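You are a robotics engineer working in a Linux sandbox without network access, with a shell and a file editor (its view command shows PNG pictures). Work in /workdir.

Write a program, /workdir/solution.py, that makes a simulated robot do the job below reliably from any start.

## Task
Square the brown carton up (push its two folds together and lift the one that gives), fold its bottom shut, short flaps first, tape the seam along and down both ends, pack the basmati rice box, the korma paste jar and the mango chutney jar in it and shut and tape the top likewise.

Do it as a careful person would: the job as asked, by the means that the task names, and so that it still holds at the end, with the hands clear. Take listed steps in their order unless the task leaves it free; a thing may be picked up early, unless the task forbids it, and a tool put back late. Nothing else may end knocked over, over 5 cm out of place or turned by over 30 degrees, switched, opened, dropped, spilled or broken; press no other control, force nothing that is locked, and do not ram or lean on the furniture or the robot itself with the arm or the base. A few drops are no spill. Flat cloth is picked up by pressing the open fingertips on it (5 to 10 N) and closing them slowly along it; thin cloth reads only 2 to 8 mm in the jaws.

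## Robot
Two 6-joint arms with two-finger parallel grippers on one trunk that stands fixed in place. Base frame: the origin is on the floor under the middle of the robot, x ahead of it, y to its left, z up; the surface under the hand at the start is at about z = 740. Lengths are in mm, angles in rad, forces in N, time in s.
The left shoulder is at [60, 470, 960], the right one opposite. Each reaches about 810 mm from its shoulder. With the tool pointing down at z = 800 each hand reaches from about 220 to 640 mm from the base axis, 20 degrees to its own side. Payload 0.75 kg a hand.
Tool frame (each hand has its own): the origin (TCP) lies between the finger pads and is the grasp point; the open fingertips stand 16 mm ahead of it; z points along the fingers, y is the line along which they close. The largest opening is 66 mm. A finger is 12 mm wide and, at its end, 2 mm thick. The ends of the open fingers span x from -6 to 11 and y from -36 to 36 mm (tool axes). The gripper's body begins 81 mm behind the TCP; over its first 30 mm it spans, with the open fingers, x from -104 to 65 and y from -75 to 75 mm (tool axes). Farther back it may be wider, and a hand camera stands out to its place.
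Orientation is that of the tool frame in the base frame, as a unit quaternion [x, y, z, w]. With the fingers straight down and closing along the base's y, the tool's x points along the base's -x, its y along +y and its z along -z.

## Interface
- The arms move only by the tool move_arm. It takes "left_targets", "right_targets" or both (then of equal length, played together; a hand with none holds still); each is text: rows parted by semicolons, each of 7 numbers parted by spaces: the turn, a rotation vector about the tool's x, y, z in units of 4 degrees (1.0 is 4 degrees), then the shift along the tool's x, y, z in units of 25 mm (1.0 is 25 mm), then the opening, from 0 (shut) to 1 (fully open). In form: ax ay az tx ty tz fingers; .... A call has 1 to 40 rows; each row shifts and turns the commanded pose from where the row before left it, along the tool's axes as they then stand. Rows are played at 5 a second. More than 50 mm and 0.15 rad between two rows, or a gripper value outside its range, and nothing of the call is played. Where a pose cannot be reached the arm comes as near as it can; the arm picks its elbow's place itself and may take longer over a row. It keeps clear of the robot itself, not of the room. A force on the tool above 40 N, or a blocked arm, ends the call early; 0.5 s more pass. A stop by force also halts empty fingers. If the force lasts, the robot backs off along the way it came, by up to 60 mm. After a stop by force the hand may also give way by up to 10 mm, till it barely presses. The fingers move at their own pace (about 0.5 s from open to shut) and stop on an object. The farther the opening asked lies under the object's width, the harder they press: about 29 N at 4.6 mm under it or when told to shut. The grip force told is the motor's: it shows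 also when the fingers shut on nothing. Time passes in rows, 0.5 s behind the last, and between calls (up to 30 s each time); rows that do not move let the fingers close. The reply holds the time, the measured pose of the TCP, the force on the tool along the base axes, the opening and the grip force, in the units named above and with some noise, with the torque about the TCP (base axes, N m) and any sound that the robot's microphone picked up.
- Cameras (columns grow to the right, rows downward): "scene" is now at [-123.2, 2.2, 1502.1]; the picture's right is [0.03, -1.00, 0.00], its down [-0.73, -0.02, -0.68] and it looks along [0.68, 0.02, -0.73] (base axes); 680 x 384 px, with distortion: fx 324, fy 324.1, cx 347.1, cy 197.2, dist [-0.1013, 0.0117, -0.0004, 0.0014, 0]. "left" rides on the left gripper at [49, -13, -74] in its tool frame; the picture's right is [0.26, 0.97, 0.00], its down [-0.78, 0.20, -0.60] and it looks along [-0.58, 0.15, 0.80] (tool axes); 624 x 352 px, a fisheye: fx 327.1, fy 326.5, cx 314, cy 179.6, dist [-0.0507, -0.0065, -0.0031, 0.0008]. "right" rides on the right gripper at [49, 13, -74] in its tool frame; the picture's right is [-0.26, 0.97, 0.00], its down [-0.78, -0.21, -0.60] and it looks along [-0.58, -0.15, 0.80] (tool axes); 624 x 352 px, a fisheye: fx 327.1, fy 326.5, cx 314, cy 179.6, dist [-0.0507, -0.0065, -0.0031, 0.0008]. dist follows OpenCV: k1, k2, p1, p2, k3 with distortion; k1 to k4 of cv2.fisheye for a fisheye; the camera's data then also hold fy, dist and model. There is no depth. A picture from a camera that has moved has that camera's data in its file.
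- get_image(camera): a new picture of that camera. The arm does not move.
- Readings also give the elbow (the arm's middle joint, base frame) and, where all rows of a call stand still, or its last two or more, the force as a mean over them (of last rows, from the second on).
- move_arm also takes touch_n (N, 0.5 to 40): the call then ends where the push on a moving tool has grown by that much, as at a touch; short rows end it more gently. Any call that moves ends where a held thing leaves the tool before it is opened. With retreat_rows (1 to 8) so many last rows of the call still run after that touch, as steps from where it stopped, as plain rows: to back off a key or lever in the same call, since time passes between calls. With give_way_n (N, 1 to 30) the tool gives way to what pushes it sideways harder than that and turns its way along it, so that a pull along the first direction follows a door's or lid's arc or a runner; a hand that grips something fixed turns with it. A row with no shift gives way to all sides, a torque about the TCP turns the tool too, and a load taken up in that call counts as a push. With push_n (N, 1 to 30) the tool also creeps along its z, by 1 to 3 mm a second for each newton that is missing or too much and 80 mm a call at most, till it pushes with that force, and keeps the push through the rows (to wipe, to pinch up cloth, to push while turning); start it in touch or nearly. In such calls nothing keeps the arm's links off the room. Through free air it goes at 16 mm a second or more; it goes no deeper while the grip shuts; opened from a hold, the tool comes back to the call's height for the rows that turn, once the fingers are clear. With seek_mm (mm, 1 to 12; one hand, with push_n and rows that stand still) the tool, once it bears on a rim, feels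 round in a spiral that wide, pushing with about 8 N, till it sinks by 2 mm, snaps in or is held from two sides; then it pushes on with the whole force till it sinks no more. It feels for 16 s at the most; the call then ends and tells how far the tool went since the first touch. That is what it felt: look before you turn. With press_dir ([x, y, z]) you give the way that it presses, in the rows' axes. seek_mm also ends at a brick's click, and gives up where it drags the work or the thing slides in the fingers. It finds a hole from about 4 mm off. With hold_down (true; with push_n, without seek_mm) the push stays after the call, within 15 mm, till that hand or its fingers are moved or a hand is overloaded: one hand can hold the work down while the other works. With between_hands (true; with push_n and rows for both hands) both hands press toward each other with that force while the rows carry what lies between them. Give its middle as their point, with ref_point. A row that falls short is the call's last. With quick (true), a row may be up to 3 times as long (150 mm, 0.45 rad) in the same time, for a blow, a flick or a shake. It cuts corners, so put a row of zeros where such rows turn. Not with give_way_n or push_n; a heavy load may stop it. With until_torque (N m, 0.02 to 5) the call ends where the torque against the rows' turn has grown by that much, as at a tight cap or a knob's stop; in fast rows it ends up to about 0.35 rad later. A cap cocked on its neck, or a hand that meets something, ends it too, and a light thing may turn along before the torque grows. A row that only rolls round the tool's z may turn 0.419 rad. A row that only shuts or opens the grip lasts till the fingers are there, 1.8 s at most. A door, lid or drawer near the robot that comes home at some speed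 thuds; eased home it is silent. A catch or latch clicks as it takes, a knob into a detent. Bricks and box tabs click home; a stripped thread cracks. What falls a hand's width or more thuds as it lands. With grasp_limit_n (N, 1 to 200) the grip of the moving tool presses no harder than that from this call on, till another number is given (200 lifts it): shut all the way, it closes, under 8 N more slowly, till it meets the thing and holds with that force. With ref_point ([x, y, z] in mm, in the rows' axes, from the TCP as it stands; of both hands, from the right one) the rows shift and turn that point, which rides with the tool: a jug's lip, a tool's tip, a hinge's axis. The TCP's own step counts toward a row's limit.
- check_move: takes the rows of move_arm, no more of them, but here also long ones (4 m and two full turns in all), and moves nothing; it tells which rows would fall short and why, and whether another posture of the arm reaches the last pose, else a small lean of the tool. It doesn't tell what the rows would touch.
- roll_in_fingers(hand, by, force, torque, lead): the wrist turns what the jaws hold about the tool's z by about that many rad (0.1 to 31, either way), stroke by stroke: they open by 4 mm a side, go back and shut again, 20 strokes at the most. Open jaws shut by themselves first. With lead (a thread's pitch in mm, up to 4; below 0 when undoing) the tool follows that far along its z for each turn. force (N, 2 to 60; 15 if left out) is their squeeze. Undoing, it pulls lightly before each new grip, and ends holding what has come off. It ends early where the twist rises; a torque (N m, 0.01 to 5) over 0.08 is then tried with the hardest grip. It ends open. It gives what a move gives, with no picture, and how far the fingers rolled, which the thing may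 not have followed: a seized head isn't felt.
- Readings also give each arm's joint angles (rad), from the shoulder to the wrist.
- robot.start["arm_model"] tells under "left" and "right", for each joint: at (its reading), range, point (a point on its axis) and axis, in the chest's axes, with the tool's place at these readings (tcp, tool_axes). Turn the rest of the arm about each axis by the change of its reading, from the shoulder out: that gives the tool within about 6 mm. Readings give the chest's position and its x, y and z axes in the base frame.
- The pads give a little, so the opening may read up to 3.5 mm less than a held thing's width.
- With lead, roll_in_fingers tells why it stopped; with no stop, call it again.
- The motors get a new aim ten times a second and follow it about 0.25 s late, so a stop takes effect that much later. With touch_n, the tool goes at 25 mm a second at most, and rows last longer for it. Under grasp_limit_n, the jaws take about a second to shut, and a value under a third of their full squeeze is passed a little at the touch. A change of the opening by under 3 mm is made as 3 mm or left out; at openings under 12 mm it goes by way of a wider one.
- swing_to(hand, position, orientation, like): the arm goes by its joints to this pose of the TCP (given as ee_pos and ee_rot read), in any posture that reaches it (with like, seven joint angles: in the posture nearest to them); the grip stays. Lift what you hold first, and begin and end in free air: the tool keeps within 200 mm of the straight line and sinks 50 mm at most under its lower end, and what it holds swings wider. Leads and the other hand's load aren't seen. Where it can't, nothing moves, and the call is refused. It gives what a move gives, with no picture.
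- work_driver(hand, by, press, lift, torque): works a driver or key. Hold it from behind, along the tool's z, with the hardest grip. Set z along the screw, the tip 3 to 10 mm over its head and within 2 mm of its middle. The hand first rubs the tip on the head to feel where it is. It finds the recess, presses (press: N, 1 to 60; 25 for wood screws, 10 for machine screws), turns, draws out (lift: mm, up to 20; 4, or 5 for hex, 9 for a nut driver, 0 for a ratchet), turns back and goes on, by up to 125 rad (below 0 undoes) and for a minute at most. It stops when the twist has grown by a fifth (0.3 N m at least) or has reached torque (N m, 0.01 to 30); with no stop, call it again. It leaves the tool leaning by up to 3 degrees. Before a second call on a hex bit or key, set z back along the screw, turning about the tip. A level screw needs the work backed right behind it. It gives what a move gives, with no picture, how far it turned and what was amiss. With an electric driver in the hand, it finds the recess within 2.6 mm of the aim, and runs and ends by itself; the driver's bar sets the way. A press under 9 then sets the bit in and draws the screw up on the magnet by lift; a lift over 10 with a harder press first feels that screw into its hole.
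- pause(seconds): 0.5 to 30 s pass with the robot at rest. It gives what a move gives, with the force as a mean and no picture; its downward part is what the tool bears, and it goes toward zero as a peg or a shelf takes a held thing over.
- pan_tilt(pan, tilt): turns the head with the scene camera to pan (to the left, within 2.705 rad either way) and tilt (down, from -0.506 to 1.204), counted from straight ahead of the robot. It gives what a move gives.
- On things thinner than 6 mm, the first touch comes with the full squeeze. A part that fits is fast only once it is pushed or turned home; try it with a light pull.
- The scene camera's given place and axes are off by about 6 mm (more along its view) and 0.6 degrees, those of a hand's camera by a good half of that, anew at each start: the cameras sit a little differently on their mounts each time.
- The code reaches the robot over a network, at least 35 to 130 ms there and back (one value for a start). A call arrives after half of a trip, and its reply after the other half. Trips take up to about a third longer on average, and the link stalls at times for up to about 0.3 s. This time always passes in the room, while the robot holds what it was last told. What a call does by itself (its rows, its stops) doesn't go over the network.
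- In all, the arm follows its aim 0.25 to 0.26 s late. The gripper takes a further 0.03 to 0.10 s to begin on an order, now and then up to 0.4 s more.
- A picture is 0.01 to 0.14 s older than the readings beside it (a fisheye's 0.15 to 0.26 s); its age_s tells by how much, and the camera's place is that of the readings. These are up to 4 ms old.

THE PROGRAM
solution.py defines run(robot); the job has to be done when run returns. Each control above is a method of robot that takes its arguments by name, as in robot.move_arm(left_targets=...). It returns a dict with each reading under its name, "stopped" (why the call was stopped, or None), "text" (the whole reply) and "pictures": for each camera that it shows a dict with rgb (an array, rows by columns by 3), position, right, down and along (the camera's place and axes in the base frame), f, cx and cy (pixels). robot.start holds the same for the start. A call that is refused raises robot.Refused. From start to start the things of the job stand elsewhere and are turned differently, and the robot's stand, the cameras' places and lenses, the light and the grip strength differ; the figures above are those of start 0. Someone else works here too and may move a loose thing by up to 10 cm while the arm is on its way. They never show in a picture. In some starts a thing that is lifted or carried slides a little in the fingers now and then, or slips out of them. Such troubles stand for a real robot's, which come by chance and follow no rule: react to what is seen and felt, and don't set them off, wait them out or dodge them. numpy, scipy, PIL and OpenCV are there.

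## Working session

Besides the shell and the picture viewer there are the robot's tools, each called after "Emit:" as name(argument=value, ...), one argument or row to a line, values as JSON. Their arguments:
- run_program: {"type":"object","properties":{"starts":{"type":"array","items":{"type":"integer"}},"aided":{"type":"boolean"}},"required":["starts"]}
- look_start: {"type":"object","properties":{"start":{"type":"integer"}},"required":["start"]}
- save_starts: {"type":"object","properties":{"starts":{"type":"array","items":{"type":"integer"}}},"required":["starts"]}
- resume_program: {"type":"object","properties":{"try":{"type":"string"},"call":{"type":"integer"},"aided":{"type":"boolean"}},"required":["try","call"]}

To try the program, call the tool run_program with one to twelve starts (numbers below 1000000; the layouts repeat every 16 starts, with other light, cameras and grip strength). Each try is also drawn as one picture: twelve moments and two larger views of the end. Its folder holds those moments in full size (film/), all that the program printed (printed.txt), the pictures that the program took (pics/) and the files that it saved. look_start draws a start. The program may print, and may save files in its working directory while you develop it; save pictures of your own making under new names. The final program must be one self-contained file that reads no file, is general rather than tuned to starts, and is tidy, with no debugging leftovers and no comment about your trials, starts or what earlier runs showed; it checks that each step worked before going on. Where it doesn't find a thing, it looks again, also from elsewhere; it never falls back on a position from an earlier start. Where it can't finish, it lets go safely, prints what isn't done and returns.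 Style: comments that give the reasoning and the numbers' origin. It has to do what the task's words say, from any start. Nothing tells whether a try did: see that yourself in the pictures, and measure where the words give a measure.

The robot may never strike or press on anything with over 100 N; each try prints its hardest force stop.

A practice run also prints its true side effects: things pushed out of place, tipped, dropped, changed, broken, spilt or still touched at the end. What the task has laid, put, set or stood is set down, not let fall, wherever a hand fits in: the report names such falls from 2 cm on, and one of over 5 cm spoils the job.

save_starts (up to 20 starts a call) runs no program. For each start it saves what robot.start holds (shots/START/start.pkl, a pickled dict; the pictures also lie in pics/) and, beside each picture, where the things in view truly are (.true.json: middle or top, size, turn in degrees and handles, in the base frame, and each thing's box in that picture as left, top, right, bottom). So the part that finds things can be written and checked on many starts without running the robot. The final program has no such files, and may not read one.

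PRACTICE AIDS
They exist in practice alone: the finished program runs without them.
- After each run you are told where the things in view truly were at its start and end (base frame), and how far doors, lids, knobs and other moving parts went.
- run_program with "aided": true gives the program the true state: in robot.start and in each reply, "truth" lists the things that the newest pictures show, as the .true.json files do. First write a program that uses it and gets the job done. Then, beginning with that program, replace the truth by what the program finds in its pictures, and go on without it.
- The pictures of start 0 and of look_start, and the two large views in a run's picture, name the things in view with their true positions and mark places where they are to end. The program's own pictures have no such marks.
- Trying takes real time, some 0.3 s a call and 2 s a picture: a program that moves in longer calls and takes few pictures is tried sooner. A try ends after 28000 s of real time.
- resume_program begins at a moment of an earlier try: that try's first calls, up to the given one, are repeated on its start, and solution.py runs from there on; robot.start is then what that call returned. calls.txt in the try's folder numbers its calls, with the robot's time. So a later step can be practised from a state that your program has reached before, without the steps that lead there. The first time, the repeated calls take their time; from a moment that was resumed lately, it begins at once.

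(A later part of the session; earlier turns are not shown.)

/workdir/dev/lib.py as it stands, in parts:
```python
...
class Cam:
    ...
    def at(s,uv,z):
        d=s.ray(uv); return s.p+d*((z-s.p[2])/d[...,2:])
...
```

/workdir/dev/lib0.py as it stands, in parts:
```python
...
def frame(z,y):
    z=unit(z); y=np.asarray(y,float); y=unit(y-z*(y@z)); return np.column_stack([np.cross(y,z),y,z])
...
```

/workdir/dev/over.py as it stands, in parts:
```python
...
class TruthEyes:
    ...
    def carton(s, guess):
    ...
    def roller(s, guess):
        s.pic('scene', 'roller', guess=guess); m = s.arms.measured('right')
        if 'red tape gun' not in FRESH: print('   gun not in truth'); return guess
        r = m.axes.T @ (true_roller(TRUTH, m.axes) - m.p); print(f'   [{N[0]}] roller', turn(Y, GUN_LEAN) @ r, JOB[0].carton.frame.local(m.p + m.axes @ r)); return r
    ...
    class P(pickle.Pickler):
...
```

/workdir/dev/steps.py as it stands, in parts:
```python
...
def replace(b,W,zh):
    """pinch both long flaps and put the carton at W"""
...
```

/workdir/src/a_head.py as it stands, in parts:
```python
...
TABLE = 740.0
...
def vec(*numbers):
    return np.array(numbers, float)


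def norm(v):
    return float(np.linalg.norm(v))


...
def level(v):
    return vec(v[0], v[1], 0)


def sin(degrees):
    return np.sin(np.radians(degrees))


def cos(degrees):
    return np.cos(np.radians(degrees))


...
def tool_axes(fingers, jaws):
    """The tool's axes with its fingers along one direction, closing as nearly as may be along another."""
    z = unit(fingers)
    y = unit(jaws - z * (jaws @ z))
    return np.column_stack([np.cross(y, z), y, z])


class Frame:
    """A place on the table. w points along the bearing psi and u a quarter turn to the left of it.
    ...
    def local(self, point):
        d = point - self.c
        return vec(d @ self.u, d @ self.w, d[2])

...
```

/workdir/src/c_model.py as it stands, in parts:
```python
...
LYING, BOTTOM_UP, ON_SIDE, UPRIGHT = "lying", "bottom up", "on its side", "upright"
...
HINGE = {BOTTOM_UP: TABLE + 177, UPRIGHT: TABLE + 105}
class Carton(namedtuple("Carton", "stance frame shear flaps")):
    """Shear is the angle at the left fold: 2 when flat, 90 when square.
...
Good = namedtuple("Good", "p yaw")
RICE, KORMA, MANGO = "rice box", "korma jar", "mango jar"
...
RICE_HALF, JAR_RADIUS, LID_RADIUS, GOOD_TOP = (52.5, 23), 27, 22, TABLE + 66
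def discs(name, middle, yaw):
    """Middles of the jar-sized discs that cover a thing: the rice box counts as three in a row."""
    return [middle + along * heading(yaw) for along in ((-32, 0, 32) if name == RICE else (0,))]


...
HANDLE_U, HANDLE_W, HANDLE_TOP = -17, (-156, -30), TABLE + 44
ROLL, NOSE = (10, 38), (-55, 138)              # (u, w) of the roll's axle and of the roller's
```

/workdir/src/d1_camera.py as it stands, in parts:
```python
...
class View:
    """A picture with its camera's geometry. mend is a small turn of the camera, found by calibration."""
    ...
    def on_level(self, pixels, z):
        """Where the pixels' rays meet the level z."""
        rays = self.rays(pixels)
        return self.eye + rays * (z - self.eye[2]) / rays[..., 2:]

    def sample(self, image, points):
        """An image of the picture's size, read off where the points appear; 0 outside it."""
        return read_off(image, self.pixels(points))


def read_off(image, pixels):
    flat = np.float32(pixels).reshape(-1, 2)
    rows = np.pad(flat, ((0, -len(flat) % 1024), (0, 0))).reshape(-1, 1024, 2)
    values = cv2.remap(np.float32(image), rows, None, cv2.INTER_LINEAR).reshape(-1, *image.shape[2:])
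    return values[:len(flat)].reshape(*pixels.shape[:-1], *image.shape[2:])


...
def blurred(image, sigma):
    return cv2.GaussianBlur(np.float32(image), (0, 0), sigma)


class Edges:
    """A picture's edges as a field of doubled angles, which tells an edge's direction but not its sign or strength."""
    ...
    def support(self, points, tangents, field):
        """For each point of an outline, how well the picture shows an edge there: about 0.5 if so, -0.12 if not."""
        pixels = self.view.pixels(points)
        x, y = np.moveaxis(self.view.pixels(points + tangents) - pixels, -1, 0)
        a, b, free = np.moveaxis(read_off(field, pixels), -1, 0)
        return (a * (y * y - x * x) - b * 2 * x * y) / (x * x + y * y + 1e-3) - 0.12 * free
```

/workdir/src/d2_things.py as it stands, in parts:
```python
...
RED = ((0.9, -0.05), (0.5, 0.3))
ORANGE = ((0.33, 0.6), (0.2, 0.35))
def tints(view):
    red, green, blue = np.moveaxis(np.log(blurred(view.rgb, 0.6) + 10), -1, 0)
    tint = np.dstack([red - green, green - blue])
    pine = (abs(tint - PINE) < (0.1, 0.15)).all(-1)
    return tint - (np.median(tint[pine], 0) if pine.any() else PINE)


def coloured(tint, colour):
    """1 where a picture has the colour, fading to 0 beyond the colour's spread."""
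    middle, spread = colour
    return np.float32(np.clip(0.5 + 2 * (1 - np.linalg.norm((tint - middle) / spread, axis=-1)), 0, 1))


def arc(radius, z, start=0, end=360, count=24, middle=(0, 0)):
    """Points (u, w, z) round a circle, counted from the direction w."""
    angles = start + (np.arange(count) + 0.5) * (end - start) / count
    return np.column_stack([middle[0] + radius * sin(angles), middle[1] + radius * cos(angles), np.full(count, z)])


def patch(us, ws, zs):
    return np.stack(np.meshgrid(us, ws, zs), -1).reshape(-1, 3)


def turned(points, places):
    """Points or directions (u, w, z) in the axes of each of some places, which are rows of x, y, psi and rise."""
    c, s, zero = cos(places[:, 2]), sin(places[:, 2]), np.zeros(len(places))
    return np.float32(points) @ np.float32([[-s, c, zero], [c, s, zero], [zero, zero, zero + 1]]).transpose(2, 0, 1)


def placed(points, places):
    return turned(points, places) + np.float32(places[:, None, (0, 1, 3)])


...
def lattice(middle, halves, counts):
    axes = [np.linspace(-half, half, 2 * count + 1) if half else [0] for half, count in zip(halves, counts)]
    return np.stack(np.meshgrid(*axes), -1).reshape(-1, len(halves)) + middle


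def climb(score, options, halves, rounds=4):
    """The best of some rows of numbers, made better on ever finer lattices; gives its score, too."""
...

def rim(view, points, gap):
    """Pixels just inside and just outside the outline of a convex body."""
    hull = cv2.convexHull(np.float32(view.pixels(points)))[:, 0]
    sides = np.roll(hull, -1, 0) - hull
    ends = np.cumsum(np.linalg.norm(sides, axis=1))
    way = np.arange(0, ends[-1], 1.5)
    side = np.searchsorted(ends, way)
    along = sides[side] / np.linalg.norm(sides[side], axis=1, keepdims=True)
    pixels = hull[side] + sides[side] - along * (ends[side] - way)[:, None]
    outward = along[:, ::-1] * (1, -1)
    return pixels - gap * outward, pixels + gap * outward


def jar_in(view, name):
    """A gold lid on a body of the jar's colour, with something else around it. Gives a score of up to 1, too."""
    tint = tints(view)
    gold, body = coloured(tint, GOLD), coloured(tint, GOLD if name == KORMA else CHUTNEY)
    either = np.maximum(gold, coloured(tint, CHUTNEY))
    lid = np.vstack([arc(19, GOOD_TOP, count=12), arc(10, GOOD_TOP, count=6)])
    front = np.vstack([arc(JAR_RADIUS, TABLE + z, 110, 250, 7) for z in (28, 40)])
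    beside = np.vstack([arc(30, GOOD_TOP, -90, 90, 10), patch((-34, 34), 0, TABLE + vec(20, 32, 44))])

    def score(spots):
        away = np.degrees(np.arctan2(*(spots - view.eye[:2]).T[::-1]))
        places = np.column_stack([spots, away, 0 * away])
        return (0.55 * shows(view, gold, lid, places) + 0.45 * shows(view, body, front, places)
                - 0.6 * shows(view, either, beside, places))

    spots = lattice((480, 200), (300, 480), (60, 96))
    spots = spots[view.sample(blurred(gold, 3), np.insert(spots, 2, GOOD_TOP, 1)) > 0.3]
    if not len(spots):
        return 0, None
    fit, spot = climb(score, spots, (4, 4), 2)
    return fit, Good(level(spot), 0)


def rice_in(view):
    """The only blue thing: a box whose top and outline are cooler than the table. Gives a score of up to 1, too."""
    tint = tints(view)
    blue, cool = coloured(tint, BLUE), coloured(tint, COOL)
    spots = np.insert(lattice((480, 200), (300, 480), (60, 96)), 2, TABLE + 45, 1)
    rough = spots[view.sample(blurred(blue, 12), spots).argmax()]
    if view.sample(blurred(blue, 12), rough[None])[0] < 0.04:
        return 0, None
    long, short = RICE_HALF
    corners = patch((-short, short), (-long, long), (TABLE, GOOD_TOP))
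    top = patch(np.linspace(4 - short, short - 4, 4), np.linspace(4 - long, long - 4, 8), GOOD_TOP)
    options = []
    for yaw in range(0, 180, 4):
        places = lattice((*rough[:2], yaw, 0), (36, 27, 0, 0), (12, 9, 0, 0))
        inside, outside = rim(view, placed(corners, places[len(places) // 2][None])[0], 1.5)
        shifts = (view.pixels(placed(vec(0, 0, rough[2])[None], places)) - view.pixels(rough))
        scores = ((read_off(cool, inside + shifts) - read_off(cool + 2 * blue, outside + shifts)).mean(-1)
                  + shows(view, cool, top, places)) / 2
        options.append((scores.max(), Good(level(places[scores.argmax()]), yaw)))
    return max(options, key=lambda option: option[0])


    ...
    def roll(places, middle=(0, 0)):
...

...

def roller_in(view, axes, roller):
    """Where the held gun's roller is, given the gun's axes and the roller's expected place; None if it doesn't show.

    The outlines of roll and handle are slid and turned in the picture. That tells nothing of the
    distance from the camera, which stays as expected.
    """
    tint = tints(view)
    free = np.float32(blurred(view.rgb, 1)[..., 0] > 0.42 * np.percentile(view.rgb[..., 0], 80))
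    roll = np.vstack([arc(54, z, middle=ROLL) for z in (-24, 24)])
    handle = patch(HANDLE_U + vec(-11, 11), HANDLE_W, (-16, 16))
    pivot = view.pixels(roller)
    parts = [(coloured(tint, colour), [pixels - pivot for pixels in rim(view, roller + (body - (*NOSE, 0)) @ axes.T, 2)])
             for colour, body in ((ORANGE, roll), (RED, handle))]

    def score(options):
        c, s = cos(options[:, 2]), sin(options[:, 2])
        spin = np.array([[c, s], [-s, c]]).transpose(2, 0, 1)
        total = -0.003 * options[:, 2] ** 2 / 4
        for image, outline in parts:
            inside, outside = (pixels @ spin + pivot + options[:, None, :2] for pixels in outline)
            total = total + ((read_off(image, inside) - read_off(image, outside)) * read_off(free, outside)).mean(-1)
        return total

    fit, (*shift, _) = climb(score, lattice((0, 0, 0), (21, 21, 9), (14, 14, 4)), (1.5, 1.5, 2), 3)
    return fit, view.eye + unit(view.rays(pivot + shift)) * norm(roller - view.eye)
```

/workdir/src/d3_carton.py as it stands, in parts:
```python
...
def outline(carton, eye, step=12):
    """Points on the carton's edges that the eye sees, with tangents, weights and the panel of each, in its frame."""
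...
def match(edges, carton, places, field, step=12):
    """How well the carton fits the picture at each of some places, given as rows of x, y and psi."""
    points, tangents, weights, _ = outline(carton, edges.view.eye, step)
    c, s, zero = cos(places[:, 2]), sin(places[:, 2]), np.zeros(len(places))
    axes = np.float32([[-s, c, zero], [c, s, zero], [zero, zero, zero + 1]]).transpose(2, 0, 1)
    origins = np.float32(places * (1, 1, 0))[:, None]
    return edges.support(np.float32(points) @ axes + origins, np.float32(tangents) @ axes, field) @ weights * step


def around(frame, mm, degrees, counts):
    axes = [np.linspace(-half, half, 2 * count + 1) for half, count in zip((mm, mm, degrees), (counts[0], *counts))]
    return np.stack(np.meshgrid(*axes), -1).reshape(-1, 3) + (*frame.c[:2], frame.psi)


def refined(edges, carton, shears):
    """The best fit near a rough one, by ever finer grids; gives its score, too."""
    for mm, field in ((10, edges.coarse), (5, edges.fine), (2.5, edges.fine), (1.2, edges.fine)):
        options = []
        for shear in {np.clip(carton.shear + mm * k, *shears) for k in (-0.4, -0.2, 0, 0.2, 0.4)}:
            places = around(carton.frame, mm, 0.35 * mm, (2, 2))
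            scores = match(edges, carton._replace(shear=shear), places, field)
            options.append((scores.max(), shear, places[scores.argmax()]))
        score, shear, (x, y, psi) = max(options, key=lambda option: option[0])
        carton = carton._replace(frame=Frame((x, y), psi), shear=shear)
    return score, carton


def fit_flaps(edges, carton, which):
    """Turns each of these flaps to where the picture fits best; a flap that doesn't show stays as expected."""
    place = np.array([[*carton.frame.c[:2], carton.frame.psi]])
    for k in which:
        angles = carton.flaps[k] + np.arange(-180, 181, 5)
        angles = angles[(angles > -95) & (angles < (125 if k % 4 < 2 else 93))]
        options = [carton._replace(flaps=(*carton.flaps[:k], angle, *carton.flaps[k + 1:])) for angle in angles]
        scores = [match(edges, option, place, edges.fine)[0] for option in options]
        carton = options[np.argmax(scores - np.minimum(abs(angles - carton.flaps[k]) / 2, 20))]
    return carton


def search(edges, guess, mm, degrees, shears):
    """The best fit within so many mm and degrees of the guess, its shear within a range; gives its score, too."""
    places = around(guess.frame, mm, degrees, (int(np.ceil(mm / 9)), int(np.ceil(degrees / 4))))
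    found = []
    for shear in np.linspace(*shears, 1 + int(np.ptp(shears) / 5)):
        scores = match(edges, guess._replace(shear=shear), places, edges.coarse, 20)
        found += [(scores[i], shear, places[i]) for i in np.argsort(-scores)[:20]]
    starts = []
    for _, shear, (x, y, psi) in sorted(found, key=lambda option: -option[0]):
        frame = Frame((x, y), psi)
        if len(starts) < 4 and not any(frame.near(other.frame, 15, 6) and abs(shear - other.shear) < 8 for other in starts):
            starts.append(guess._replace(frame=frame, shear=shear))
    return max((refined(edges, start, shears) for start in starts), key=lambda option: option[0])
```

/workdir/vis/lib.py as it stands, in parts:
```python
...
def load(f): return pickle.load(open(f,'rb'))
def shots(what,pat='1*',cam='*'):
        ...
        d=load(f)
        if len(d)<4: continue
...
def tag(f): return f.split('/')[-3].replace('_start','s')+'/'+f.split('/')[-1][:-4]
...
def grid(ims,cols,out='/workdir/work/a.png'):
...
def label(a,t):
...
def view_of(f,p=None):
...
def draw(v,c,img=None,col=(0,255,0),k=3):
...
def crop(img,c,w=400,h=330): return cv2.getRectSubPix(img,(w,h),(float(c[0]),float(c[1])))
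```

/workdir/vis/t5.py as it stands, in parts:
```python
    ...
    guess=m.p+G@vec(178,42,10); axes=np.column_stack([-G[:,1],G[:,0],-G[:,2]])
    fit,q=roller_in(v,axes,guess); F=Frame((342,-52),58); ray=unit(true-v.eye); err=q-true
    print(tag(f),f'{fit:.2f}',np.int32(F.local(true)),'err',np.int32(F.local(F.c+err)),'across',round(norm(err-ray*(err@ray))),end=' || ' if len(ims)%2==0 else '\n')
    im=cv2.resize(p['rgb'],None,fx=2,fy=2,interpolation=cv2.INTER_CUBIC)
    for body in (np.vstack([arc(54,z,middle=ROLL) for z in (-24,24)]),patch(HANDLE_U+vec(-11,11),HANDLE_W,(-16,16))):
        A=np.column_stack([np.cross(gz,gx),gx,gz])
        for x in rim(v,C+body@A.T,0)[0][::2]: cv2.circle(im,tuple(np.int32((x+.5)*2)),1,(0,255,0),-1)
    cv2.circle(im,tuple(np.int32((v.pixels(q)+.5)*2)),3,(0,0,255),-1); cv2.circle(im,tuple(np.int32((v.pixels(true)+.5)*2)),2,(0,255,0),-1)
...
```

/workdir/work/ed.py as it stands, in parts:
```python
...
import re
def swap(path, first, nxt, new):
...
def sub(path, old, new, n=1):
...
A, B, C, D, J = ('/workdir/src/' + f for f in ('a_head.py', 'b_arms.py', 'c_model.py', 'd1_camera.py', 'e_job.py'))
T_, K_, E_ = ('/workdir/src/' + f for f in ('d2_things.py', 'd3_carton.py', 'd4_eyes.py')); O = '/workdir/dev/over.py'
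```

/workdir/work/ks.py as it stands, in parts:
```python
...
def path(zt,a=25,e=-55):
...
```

View /workdir/work/b.png

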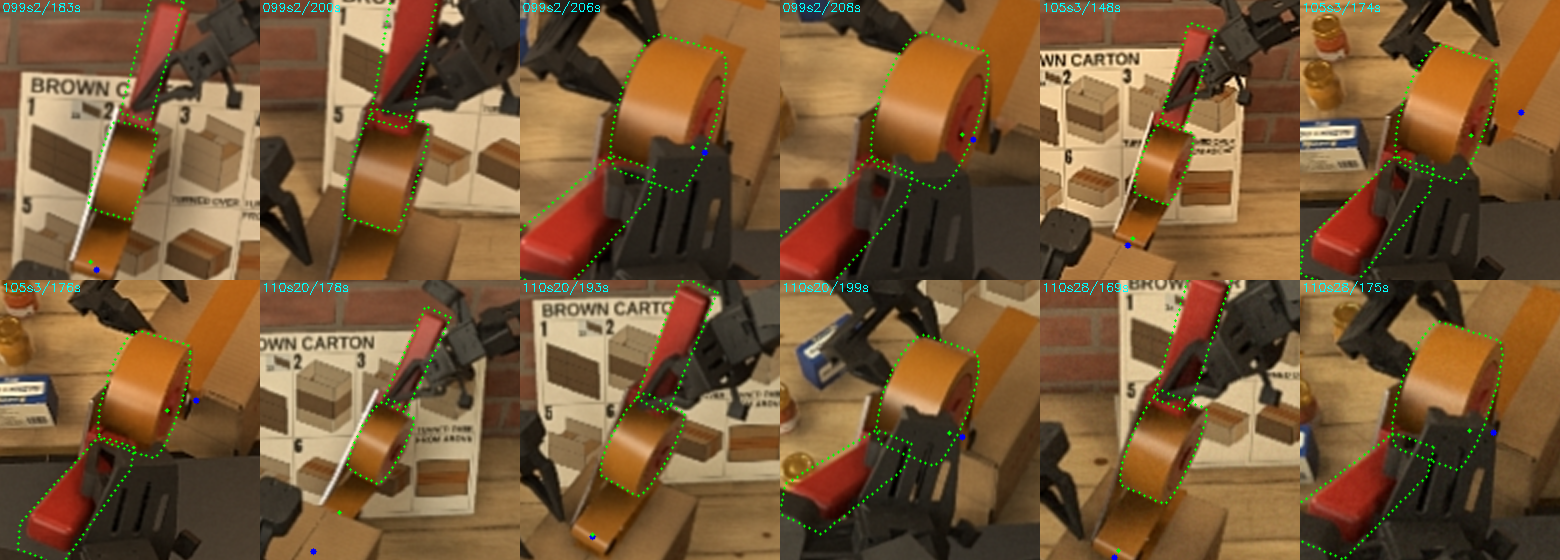

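```bash
cd /workdir && python3 - <<'E'
exec(open('/workdir/work/ed.py').read())
swap(T_,"def rim(","def jar_in(",'''def rim(view, corners):
    """Points on the outline of a convex body, and at each of them the way outward in the picture."""
    pixels = view.pixels(corners)
    hull = cv2.convexHull(np.float32(pixels), returnPoints=False)[:, 0]
    sides = pixels[np.roll(hull, -1)] - pixels[hull]
    lengths = np.linalg.norm(sides, axis=1)
    way = np.arange(1, lengths.sum(), 2)
    k = np.searchsorted(lengths.cumsum(), way)
    back = ((lengths.cumsum()[k] - way) / lengths[k])[:, None]
    return corners[hull[k]] * back + corners[np.roll(hull, -1)[k]] * (1 - back), sides[k, ::-1] * (1, -1) / lengths[k, None]


''')
sub(T_,"""        inside, outside = rim(view, placed(corners, places[len(places) // 2][None])[0], 1.5)
        shifts = (view.pixels(placed(vec(0, 0, rough[2])[None], places)) - view.pixels(rough))
        scores = ((read_off(cool, inside + shifts) - read_off(cool + 2 * blue, outside + shifts)).mean(-1)
""","""        points, outward = rim(view, placed(corners, places[len(places) // 2][None])[0])
        pixels = view.pixels(points - level(rough) + places[:, None, (0, 1, 3)])
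        scores = ((read_off(cool, pixels - 1.5 * outward) - read_off(cool + 2 * blue, pixels + 1.5 * outward)).mean(-1)
""")
swap(T_,"def roller_in(",None,'''def roller_in(view, axes, roller, doubt):
    """Where the held gun's roller is, given the gun's axes and the roller's place within some doubt (mm).

    The outlines of roll and handle are fitted by a turn about the roll and a shift across the line
    of sight. The picture tells nothing of the distance, which stays as expected. Gives a score, too.
    """
    tint = tints(view)
    red, orange = coloured(tint, RED), coloured(tint, ORANGE)
    free = np.float32((tint.sum(-1) > -0.25) | (view.rgb[..., 0] > 0.6 * np.percentile(view.rgb[..., 0], 80)))
    middle = roller + axes @ (vec(*ROLL, 0) - vec(*NOSE, 0))
    bodies = ((np.maximum(orange, red), np.vstack([arc(54, z, middle=ROLL) for z in (-24, 24)])),
              (red, patch(HANDLE_U + vec(-10, 10), HANDLE_W, (-15, 14))))
    parts = [(image, *rim(view, middle + (body - vec(*ROLL, 0)) @ axes.T)) for image, body in bodies]
    across = tool_axes(middle - view.eye, Z)[:, :2].T

    def moved(points, options):
        spin = Rotation.from_rotvec(np.radians(options[:, 2:])).as_matrix()
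        return middle + (points - middle) @ spin.transpose(0, 2, 1) + (options[:, :2] @ across)[:, None]

    def score(options):
        total = -0.02 * ((options / (doubt, doubt, 5, 5, 5)) ** 2).sum(1)
        for image, points, outward in parts:
            pixels = view.pixels(moved(points, options))
            inside, outside = pixels - 1.5 * outward, pixels + 1.5 * outward
            total += ((read_off(image, inside) - read_off(image, outside)) * read_off(free, outside)
                      + 0.5 * read_off(image, pixels - 4 * outward)).mean(-1)
        return total

    fit, best = climb(score, lattice(np.zeros(5), (3 * doubt, 3 * doubt, 0, 0, 0), (12, 12, 0, 0, 0)), (6, 6, 6, 6, 6), 3)
    return fit, moved(roller[None], best[None])[0, 0]
''')
s=open('vis/t5.py').read()
s=s.replace("roller_in(v,axes,guess)","roller_in(v,axes,guess,12)").replace("rim(v,C+body@A.T,0)[0][::2]","v.pixels(rim(v,C+body@A.T)[0])[::200]")
s=s.replace("print(tag(f),f'{fit:.2f}',np.int32(F.local(true)),'err',np.int32(F.local(F.c+err)),'across',round(norm(err-ray*(err@ray))),end=' || ' if len(ims)%2==0 else '\\n')","print(tag(f)[1:],f'{fit:.1f}',int(F.local(true)[0]),np.int32(F.local(F.c+err)),end=' | ' if len(ims)%4<3 else '\\n')")
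s+="\nprint(next(shots('gun','110*','s'))[2]['red tape gun'])\n"
open('vis/t5.py','w').write(s)
E
time python3 vis/t5.py
```

```text
99s2/183s 1.0 -146 [ -4  -7 -16] | 99s2/184s 1.0 -146 [ -4  -7 -16] | 99s2/186s 1.2 -134 [ 0 -8 -9] | 99s2/200s 1.4 50 [ 2 -3 -3]
99s2/206s 1.0 123 [25  1  9] | 99s2/208s 1.1 154 [ 1  0 17] | 02s2/383s 1.2 -172 [ 9 -8 -3] | 02s2/384s 1.2 -172 [10 -8 -2]
02s2/386s 1.4 -161 [12 -9 -4] | 02s2/401s 1.4 12 [12 -5 -1] | 02s2/407s 1.0 100 [11  4 12] | 02s2/409s 1.0 131 [ 4  9 14]
05s3/148s 1.4 -145 [14 -3  2] | 05s3/150s 1.4 -150 [12 -1  1] | 05s3/152s 1.4 -151 [ 9 -1 -2] | 05s3/154s 1.3 -137 [ 7 -1 -1]
05s3/168s 1.1 36 [0 0 1] | 05s3/174s 1.0 163 [-16  -1   7] | 05s3/176s 1.2 156 [-11   1   4] | 10s20/172s 0.7 -170 [ 0 -3 -5]
10s20/174s 0.8 -163 [ 1 -2 -5] | 10s20/176s 0.7 -164 [-1 -1 -9] | 10s20/178s 0.7 -154 [ 1 -3 -3] | 10s20/193s 1.2 26 [ 4 -1 -7]
10s20/199s 0.9 113 [ -2 -16   3] | 10s20/201s 0.9 139 [ -1 -15   2] | 10s20/368s 0.9 -170 [-1 -2 -9] | 10s20/370s 1.0 -172 [-3 -2 -9]
10s20/372s 0.9 -167 [ 0 -2 -9] | 10s20/374s 1.0 -152 [ 1 -3 -9] | 10s20/388s 1.2 18 [ 9 -5 -5] | 10s20/394s 1.1 109 [ 5 13  3]
10s20/396s 1.1 134 [7 9 2] | 10s28/148s 0.9 -158 [  3  -4 -11] | 10s28/150s 0.8 -156 [ 3 -6 -9] | 10s28/152s 0.8 -157 [  1  -3 -11]
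10s28/154s 0.9 -144 [ 4 -4 -8] | 10s28/169s 1.2 27 [-1  4 -7] | 10s28/175s 0.9 129 [-10  -8  13] | 10s28/177s 1.0 141 [4 8 9]Traceback (most recent call last):
  File "/workdir/vis/t5.py", line 18, in <module>
    print(next(shots('gun','110*','s'))[2]['red tape gun'])
          ~~~~~~~~~~~~~~~~~~~~~~~~~~~~~~~~^^^^^^^^^^^^^^^^
KeyError: 'red tape gun'

real	0m6.670s
user	0m5.935s
sys	0m1.262s
```

View /workdir/work/b.png

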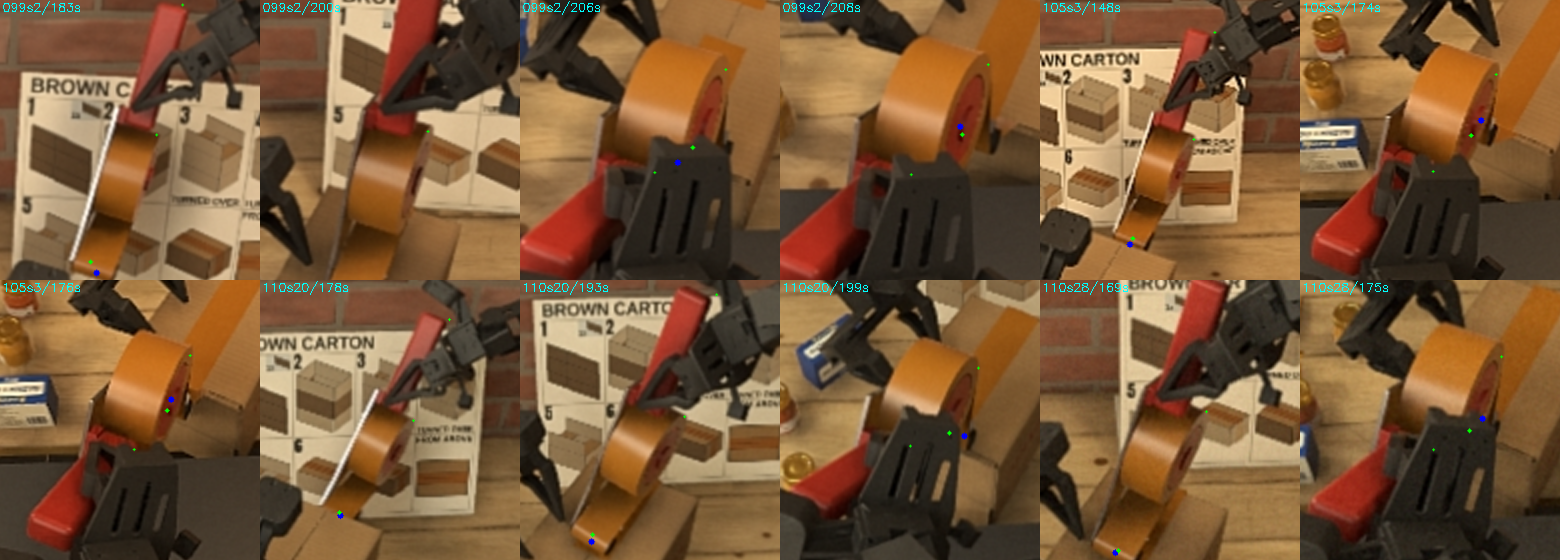

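```bash
cd /workdir && cat >> src/d2_things.py <<'E'


def room_in(view, name, good):
    """A function that tells how far points on the table are from anything but bare pine and the given good."""
    step, (x0, y0) = 3, (120, -60)
    x, y = np.mgrid[x0:760:step, y0:640:step]
    table = np.dstack([x, y, np.full(x.shape, TABLE)])
    tint = view.sample(tints(view), table)
    bright = view.sample(np.log(blurred(view.rgb[..., 1], 0.6) + 10), table)
    # Wooden things have the table's colour, but unlike its grain, their edges also run away from the robot.
    edgy = abs(cv2.Sobel(blurred(bright, 1), cv2.CV_32F, 1, 0, scale=1 / 8))
    taken = (tint.sum(-1) > 0.33) | (tint.sum(-1) < -0.3) | (edgy > 0.055) | (bright == 0)
    own = np.vstack([arc(JAR_RADIUS + 9, z) + middle for middle in discs(name, level(good.p), good.yaw) for z in (TABLE, GOOD_TOP)])
    hidden = cv2.convexHull(np.int32((view.on_level(view.pixels(own), TABLE)[:, 1::-1] - (y0, x0)) / step))
    taken = ndimage.binary_opening(cv2.fillConvexPoly(np.uint8(taken), hidden, 0), np.ones((2, 2)))
    room = step * ndimage.distance_transform_edt(~taken)
    return lambda points: read_off(room, (points[:, 1::-1] - (y0, x0)) / step)
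E
cat > vis/t6.py <<'E'
exec(open('/workdir/vis/lib.py').read())
ims=[];seen=set()
for f,p,T,r,n in shots('goods','1*','s'):
    k=int(f.split('start')[1].split('/')[0])%16
    if k in seen or int(f[-8:-5])>20: continue
    seen.add(k); v=view_of(f,p); t=T['korma paste jar']; room=room_in(v,KORMA,Good(level(t['centre']),0))
    x,y=np.mgrid[700:180:-2,600:0:-2]; P=np.dstack([x,y,0*x+TABLE]).astype(float); im=v.sample(v.rgb,P); R=room(P.reshape(-1,3)).reshape(x.shape)
    im[R<1]=im[R<1]*.5+(0,0,127); im[(R>38)&(R<41)]=(0,255,0); ims.append(label(im,tag(f)))
grid(ims[:15],5)
E
python3 vis/t6.py
```

```text
(no output)
```

View /workdir/work/a.png

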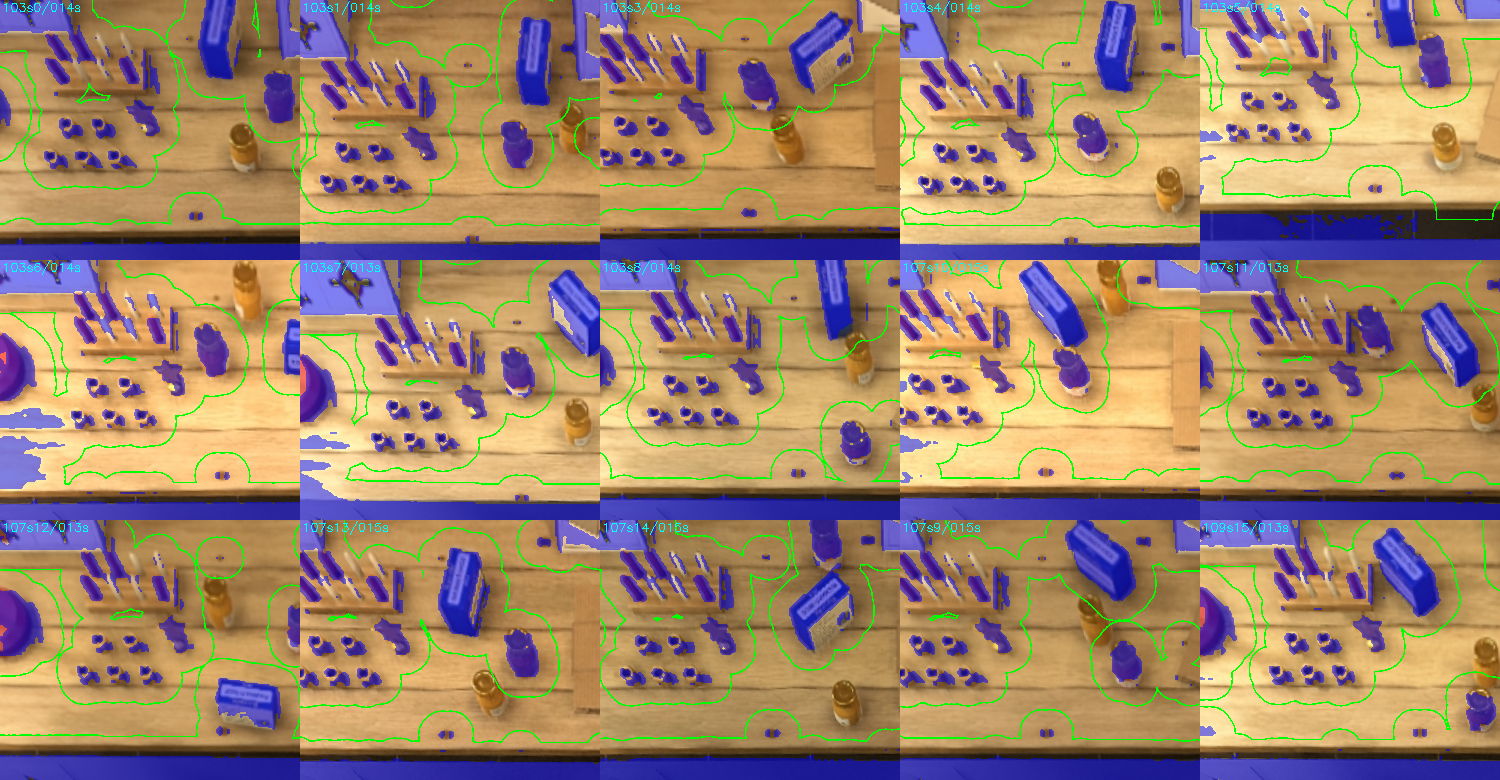

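```bash
cd /workdir && python3 - <<'E'
exec(open('/workdir/work/ed.py').read())
sub(T_,"""    taken = (tint.sum(-1) > 0.33) | (tint.sum(-1) < -0.3) | (edgy > 0.055) | (bright == 0)
""","""    taken = (tint.sum(-1) > 0.33) | (tint.sum(-1) < -0.3) | (edgy > 0.055) | (bright < np.median(bright) - 1)
    # The red candles stand in a holder of pine, which reaches some 25 mm beyond them.
    taken |= ndimage.binary_dilation(coloured(tint, RED) > 0.5, iterations=8)
""")
sub(T_,"""    room = step * ndimage.distance_transform_edt(~taken)
""","""    # Knots in the wood are smaller than 400 square mm.
    labels, _ = ndimage.label(taken, np.ones((3, 3)))
    room = step * ndimage.distance_transform_edt(~taken | (np.bincount(labels.ravel())[labels] * step ** 2 < 400))
""")
sub(K_,"""    c, s, zero = cos(places[:, 2]), sin(places[:, 2]), np.zeros(len(places))
    axes = np.float32([[-s, c, zero], [c, s, zero], [zero, zero, zero + 1]]).transpose(2, 0, 1)
    origins = np.float32(places * (1, 1, 0))[:, None]
    return edges.support(np.float32(points) @ axes + origins, np.float32(tangents) @ axes, field) @ weights * step
""","""    return edges.support(placed(points, places), turned(tangents, places), field) @ weights * step
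""")
sub(K_,"at each of some places, given as rows of x, y and psi.","at each of some places.")
sub(K_,"""    axes = [np.linspace(-half, half, 2 * count + 1) for half, count in zip((mm, mm, degrees), (counts[0], *counts))]
    return np.stack(np.meshgrid(*axes), -1).reshape(-1, 3) + (*frame.c[:2], frame.psi)
""","""    return lattice((*frame.c[:2], frame.psi, 0), (mm, mm, degrees, 0), (counts[0], *counts, 0))
""")
sub(K_,"(x, y, psi) = max","(x, y, psi, _) = max"); sub(K_,"for _, shear, (x, y, psi) in","for _, shear, (x, y, psi, _) in")
sub(K_,"place = np.array([[*carton.frame.c[:2], carton.frame.psi]])","place = around(carton.frame, 0, 0, (0, 0))")
E
python3 vis/t6.py; cp work/a.png work/b.png; python3 vis/ev.py '*' | cut -c1-230 | grep -v '| $'
```

```text
425 pictures 0.43157434631796443 s each
/086_start2 3 median [-8.5 -2.4 -0.6  0. ] | 083s lyi32 sc755 [ 2.3  5.9 -0.5 -7.3]; 
/093_start2 5 median [ 3.9 -0.5 -0.4 -2.2] | 130s bot26 sc826 [ 0.   2.6 -1.6  6.8]; 139s bot98 sc666 [-10.9   0.    0.1  -2.2]; 147s bot97 sc886 [  2.9  -4.7  -0.4 -10.2]; 148s bot97 sc883 [  3.   -4.5  -0.4 -10.7]; 
/094_start2 4 median [ 0.9 -2.7 -0.1 -5.5] | 139s bot97 sc693 [-8.   1.6  0.1 -2. ]; 147s bot97 sc835 [ 3.1 -1.6 -0.2 -9. ]; 148s bot97 sc846 [ 3.3 -1.7 -0.2 -8.8]; 
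/103_start1 7 median [-4.2 -2.5  0.4  0. ] | 100s lyi33 sc704 [-0.4  9.1  1.  -1.5]; 
/103_start4 5 median [-4.8 -2.8  0.2  0. ] | 079s lyi34 sc542 [-4.8  0.2  0.1  7.6]; 
/103_start7 5 median [-3.  -2.3 -0.3  0. ] | 098s lyi33 sc771 [-0.9  8.5  0.5 -0.9]; 
/104_start3 28 median [ 0.5 -5.6  0.1  0. ] | 119s lyi2 sc670 [34.1  1.6 -1.9  0. ]; 120s lyi2 sc668 [34.6  1.8 -2.   0. ]; 123s lyi2 sc615 [34.6  1.1 -2.   0. ]; 
/105_start3 23 median [ 1.6 -1.7  0.4  0.6] | 138s bot89 sc486 [ 7.6 -0.9  0.5  0.6]; 
/105_start5 3 median [-1.1  1.   0.3  0. ] | 089s lyi2 sc573 [-0.1 -7.1  0.   0. ]; 
/105_start8 7 median [-1.4  2.5  0.2  0. ] | 095s lyi2 sc552 [-1.  -8.3 -0.6  0. ]; 099s lyi2 sc560 [-1.5 -7.8 -0.5  0. ]; 
107_start11 8 median [-6.5 -2.7 -0.   0. ] | 080s lyi39 sc786 [-2.8  1.4  0.   5.9]; 082s lyi39 sc776 [-5.1 -0.   0.6  7.3]; 
107_start12 8 median [ 1.8 -2.6 -0.5  0. ] | 092s lyi40 sc705 [0.1 7.6 0.2 1.4]; 104s lyi6 sc605 [ 2.   0.7  1.3 -4.3]; 
107_start14 10 median [-0.4 -0.6  0.4  0. ] | 101s lyi25 sc627 [ 0.6  7.   0.8 -1. ]; 
108_start12 10 median [ 0.1 -2.4 -0.1 -1.6] | 087s lyi45 sc646 [ 0.7 15.   1.1 -4.7]; 110s bot91 sc618 [ 6.5  3.8 -0.3 -4.1]; 112s bot89 sc553 [-3.5  2.8  0.6 -5.2]; 
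/108_start8 9 median [-2.   0.7  0.1  0. ] | 134s lyi11 sc580 [13.5 -5.5  0.1 -8.5]; 
109_start12 8 median [ 0.8 -2.5 -0.2  0. ] | 077s lyi34 sc664 [ 0.6 11.   0.3 -3. ]; 081s lyi34 sc733 [ 0.7 11.6  0.1 -3. ]; 
110_start20 25 median [-3.   0.   0.6  0.2] | 422s upr90 sc261 [31.3 45.1 -0.3 -0.1]; 
110_start23 13 median [-0.6  1.6  0.1  0. ] | 172s bot87 sc729 [  1.2 -24.4 -13.2  10.9]; 
110_start28 19 median [ 0.2 -1.2  0.4  0. ] | 076s lyi34 sc701 [ 0.   9.4  0.6 -3.5]; 080s lyi34 sc706 [-0.2  9.1  0.4 -3.2]; 
lying 282 score [441.1 508.7 607.8] bias [ 0.  -0.   0.1  0. ] mad [0.7 1.  0.4 0. ]
bottom up 95 score [404.1 522.5 729.1] bias [ 0.   0.2  0.2 -1.5] mad [1.6 0.9 0.4 1.8]
on its side 4 score [392.7 401.7 461.9] bias [0.3 0.1 0.1 0.4] mad [0.9 0.9 0.5 0.4]
upright 44 score [258.5 275.5 669.3] bias [0.4 0.1 0.  0.4] mad [1.1 0.5 0.4 0.4]
```

View /workdir/work/a.png

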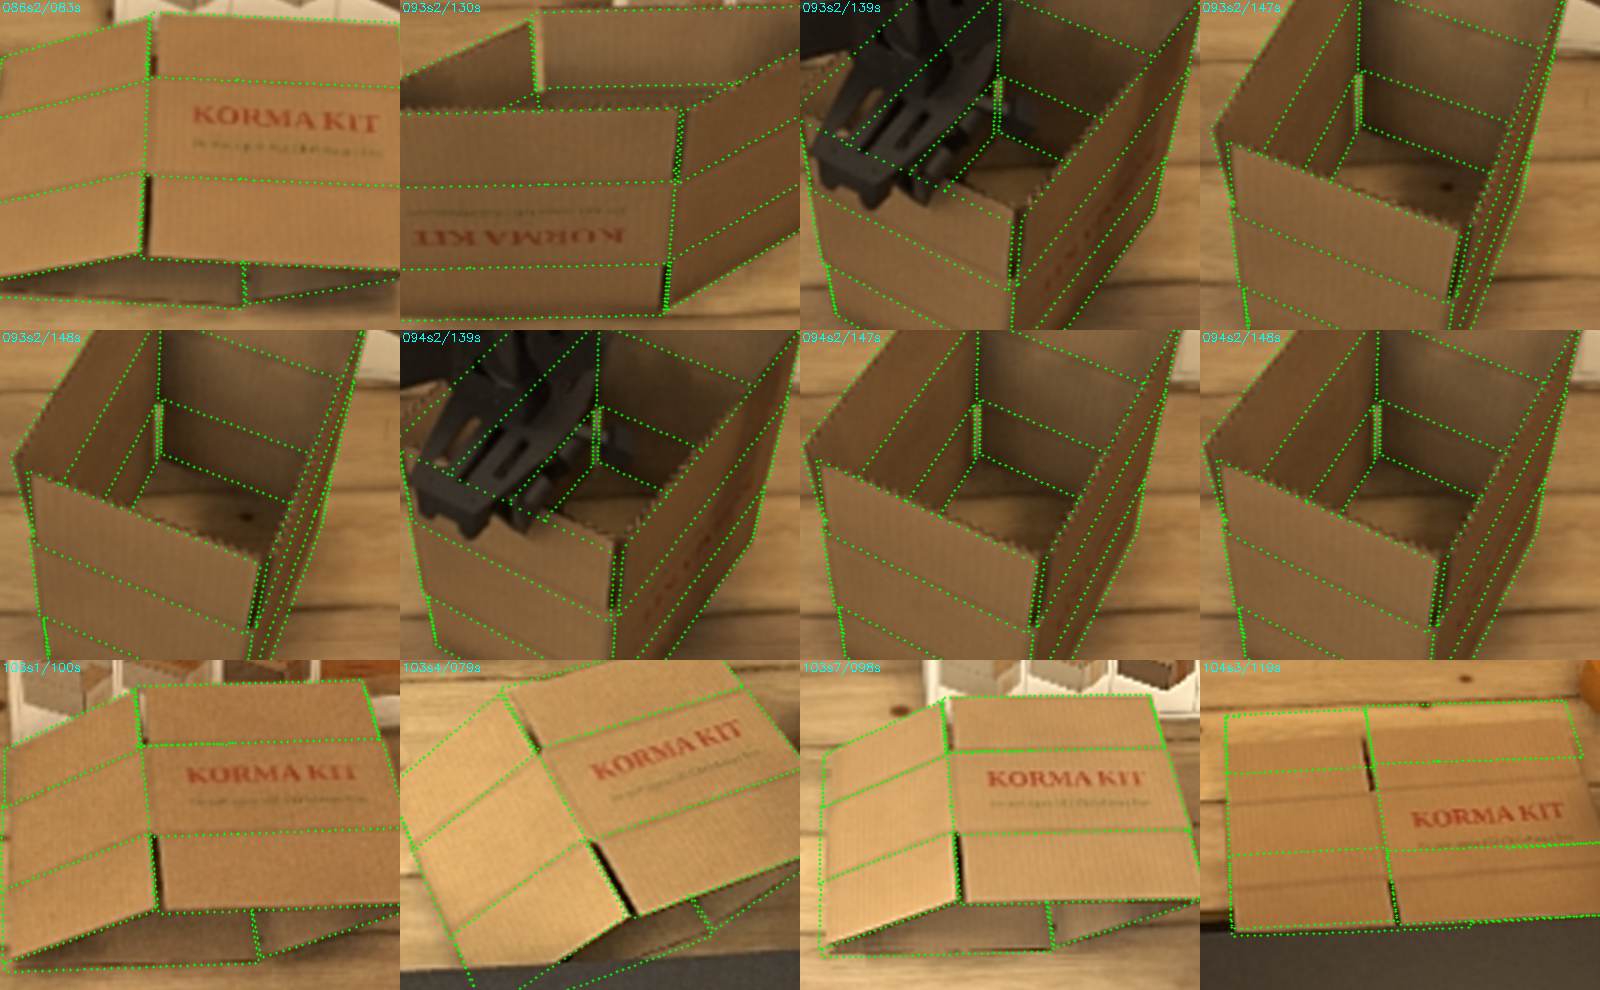

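```bash
cd /workdir && cat > vis/t7.py <<'E'
exec(open('/workdir/vis/lib.py').read())
R={}; t0=time.time(); k=0
def quality(e,c):
    P,T,W,_=outline(c,e.view.eye); pl=around(c.frame,0,0,(0,0)); free=e.view.sample(e.fine[...,2],placed(P,pl))[0]
    return match(e,c,pl,e.fine)[0]/(free@W*12), free@W/W.sum()
for f,p,T,r,n in shots('carton','*','s'):
    tf=f[:-5]+'.true'
    if not os.path.exists(tf): continue
    st,c,psi,sh,fl,tilt,z=load(tf); g=n['guess']; k+=1
    if st!=g[0] or tilt>3 or (st==LYING and k%8): continue
    v=view_of(f,p); e=Edges(v); guess=Carton(g[0],Frame(c,psi),sh if st==LYING else g[3],tuple(g[4]))
    shears={LYING:(2,2) if sh<5 else (2,55),BOTTOM_UP:(20,60) if g[3]<70 else (80,100)}.get(st,(90,90))
    sc,o=search(e,guess,18,6,shears); q,fr=quality(e,o)
    wrong=max(quality(e,search(e,guess._replace(frame=Frame(c+d,psi)),27,8,shears)[1])[0] for d in (60*X,-60*X,60*Y,-60*Y))
    key=(st,tuple(int(a) for a in g[4]),'hands' if fr<.9 else ''); R.setdefault(key,[]).append((q,wrong))
    if st in (BOTTOM_UP,UPRIGHT) and fr>.9 and sh>70:
        which=range(4) if st==BOTTOM_UP else range(4,8); which=list(which)[::-1]
        o2=fit_flaps(e,o,which); d=np.array(o2.flaps)[which]-np.array(fl)[which]
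        if abs(d).max()>12: print(tag(f),st[:3],'true',np.int32(fl)[which],'fit',np.int32(o2.flaps)[which])
import collections; G=collections.defaultdict(list)
for k,a in R.items(): G[(k[0],tuple(int(round(x/45)) for x in k[1]),k[2])]+=a
np.set_printoptions(precision=2)
for k,a in sorted(G.items()): a=np.array(a); print(k,len(a),np.percentile(a[:,0],(0,50)),'wrong',np.percentile(a[:,1],(50,100)))
E
time python3 vis/t7.py
```

```text
100s2/276s upr true [  0  37 -34 -34] fit [  0  35 -62 -32]
101s2/274s upr true [  1  -5 -34 -35] fit [  0  -5 -67 -32]
101s2/282s upr true [-41 -38 -34 -35] fit [-43 -33  38 -32]
101s2/283s upr true [-41 -38 -34 -35] fit [-41 -38  40 -35]
101s2/301s upr true [-41 -38 -34 -35] fit [-41 -38  40 -35]
101s2/319s upr true [-41 -38 -34 -35] fit [-41 -38  40 -35]
101s2/337s upr true [-41 -38 -34 -35] fit [-41 -38  40 -35]
102s2/337s upr true [-41 -38 -34 -35] fit [-41 -38  40 -35]
102s2/400s upr true [90 90 90 90] fit [90 39 80 85]
102s2/434s upr true [90 90 89 89] fit [ -9  60 100  95]
105s3/203s bot true [90 90 90 90] fit [25 90 95 75]
105s3/244s upr true [-38 -42 -36 -39] fit [-33 -38  38 -37]
105s3/245s upr true [-38 -42 -36 -39] fit [-33 -42  38  80]
105s3/263s upr true [-38 -42 -36 -39] fit [-33  22  38 105]
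105s3/282s upr true [-38 -42 -36 -39] fit [-33  23  38 110]
105s3/298s upr true [-38 -42 -36 -39] fit [-38 -37  38 -39]
110s20/226s bot true [89 90 90 89] fit [ 24 -14  90  85]
110s20/266s upr true [-41 -40 -34 -36] fit [-38  27 -27 -37]
110s20/267s upr true [-41 -40 -34 -36] fit [-41  24 -34 -36]
110s20/283s upr true [-41 -40 -34 -36] fit [-41 -40 -24 108]
110s20/302s upr true [-41 -40 -34 -36] fit [-41 -40 -29 108]
110s20/319s upr true [-41 -40 -34 -36] fit [-41 -40 -24 108]
110s20/387s upr true [90 89 90 90] fit [90 24 40 95]
110s20/422s upr true [90 89 90 89] fit [-9 59 90 95]
110s28/168s bot true [90 90 90 90] fit [ 85  90 105  90]
110s28/203s bot true [90 90 90 90] fit [ 60  30  80 -25]
110s28/235s upr true [  0   0 -33 -38] fit [  0   0 -72 -37]
110s28/243s upr true [-41 -41 -33 -38] fit [-38 -33  38 -37]
110s28/244s upr true [-41 -41 -33 -38] fit [-41 -41  41 -38]
('bottom up', (0, 0, 0, 0, 0, 0, 0, 0), '') 27 [0.25 0.33] wrong [0.22 0.28]
('bottom up', (0, 0, 0, 0, 0, 0, 0, 0), 'hands') 34 [0.24 0.31] wrong [0.22 0.28]
('bottom up', (1, 2, 0, 0, 0, 0, 0, 0), '') 1 [0.35 0.35] wrong [0.2 0.2]
('bottom up', (2, 2, 0, 0, 0, 0, 0, 0), '') 16 [0.26 0.38] wrong [0.21 0.31]
('bottom up', (2, 2, 1, 1, 0, 0, 0, 0), '') 5 [0.32 0.33] wrong [0.21 0.25]
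('bottom up', (2, 2, 2, 2, 0, 0, 0, 0), '') 6 [0.17 0.21] wrong [0.1  0.13]
('bottom up', (2, 2, 2, 2, 0, 0, 0, 0), 'hands') 6 [0.21 0.29] wrong [0.18 0.23]
('lying', (0, 0, 0, 0, 0, 0, 0, 0), '') 33 [0.22 0.28] wrong [0.17 0.31]
('on its side', (2, 2, 2, 2, 0, 0, 0, 0), '') 4 [0.25 0.3 ] wrong [0.08 0.1 ]
('upright', (2, 2, 2, 2, -1, -1, -1, -1), '') 19 [0.14 0.26] wrong [0.08 0.15]
('upright', (2, 2, 2, 2, -1, -1, 0, 0), '') 5 [0.21 0.25] wrong [0.08 0.1 ]
('upright', (2, 2, 2, 2, 0, 0, 0, 0), '') 5 [0.29 0.33] wrong [0.14 0.17]
('upright', (2, 2, 2, 2, 0, 0, 0, 0), 'hands') 1 [0.3 0.3] wrong [0.19 0.19]
('upright', (2, 2, 2, 2, 0, 0, 1, 0), '') 1 [0.27 0.27] wrong [0.09 0.09]
('upright', (2, 2, 2, 2, 0, 0, 1, 0), 'hands') 2 [0.32 0.35] wrong [0.14 0.16]
('upright', (2, 2, 2, 2, 2, 2, 1, 1), '') 3 [0.33 0.34] wrong [0.22 0.22]
('upright', (2, 2, 2, 2, 2, 2, 2, 2), '') 4 [0.13 0.14] wrong [0.13 0.14]
('upright', (2, 2, 2, 2, 2, 2, 2, 2), 'hands') 4 [0.19 0.22] wrong [0.14 0.31]
real	3m28.136s
user	3m27.276s
sys	0m0.632s
```

```bash
cd /workdir && cat > vis/t2.py <<'E'
exec(open('/workdir/vis/lib.py').read())
ims=[]
for f,p,T,r,n in shots('carton','*','s'):
    if tag(f) in ('110s20/422s','102s2/434s','110s20/226s','110s20/319s'):
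        st,c,psi,sh,fl,tilt,z=load(f[:-5]+'.true'); v=view_of(f,p); e=Edges(v); o=Carton(st,Frame(c,psi),sh,fl)
        im,m=draw(v,o); ims.append(label(crop(im,m,410,400),tag(f)))
        ims.append(crop(cv2.resize(np.uint8(255*coloured(tints(v),ORANGE)),None,fx=3,fy=3),m,410,400))
        P=o.frame.at(0,0,HINGE[st]+2); print(tag(f),v.sample(tints(v),np.array([P,P+40*o.frame.w,o.frame.at(113,0,HINGE[st]-25),o.frame.at(113,45,HINGE[st]-25)])).round(2).tolist())
for f,p,T,r,n in shots('far end','*','r'):
    v=View(p); st,c,psi=n['guess']; F=Frame(c,psi); w,z=np.meshgrid(np.arange(-90,90),np.arange(HINGE[st]+20,HINGE[st]-110,-1)); P=F.at(-113.5,0,0)+w[...,None]*F.w+z[...,None]*Z
    t=v.sample(tints(v),P); ims.append(np.vstack([np.hstack([v.sample(v.rgb,P)*2,np.dstack([128+250*t[...,0]]*3)]),np.hstack([np.dstack([128+250*t[...,1]]*3),np.dstack([128+200*t.sum(-1)]*3)])]))
grid(ims[::2][:4]+ims[1::2][:4]+ims[8:],4)
E
python3 vis/t2.py
```

```text
102s2/434s [[0.25999999046325684, 0.6899999976158142], [0.03999999910593033, 0.05999999865889549], [0.23000000417232513, 0.5], [0.029999999329447746, 0.019999999552965164]]
110s20/226s [[0.25, 0.7300000190734863], [0.029999999329447746, 0.07000000029802322], [0.23999999463558197, 0.6000000238418579], [0.029999999329447746, 0.05000000074505806]]
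110s20/319s [[0.029999999329447746, 0.029999999329447746], [0.09000000357627869, 0.15000000596046448], [0.07999999821186066, 0.07999999821186066], [0.07000000029802322, 0.07000000029802322]]
110s20/422s [[0.25999999046325684, 0.7400000095367432], [0.029999999329447746, 0.05000000074505806], [0.23000000417232513, 0.550000011920929], [0.029999999329447746, 0.03999999910593033]]
```

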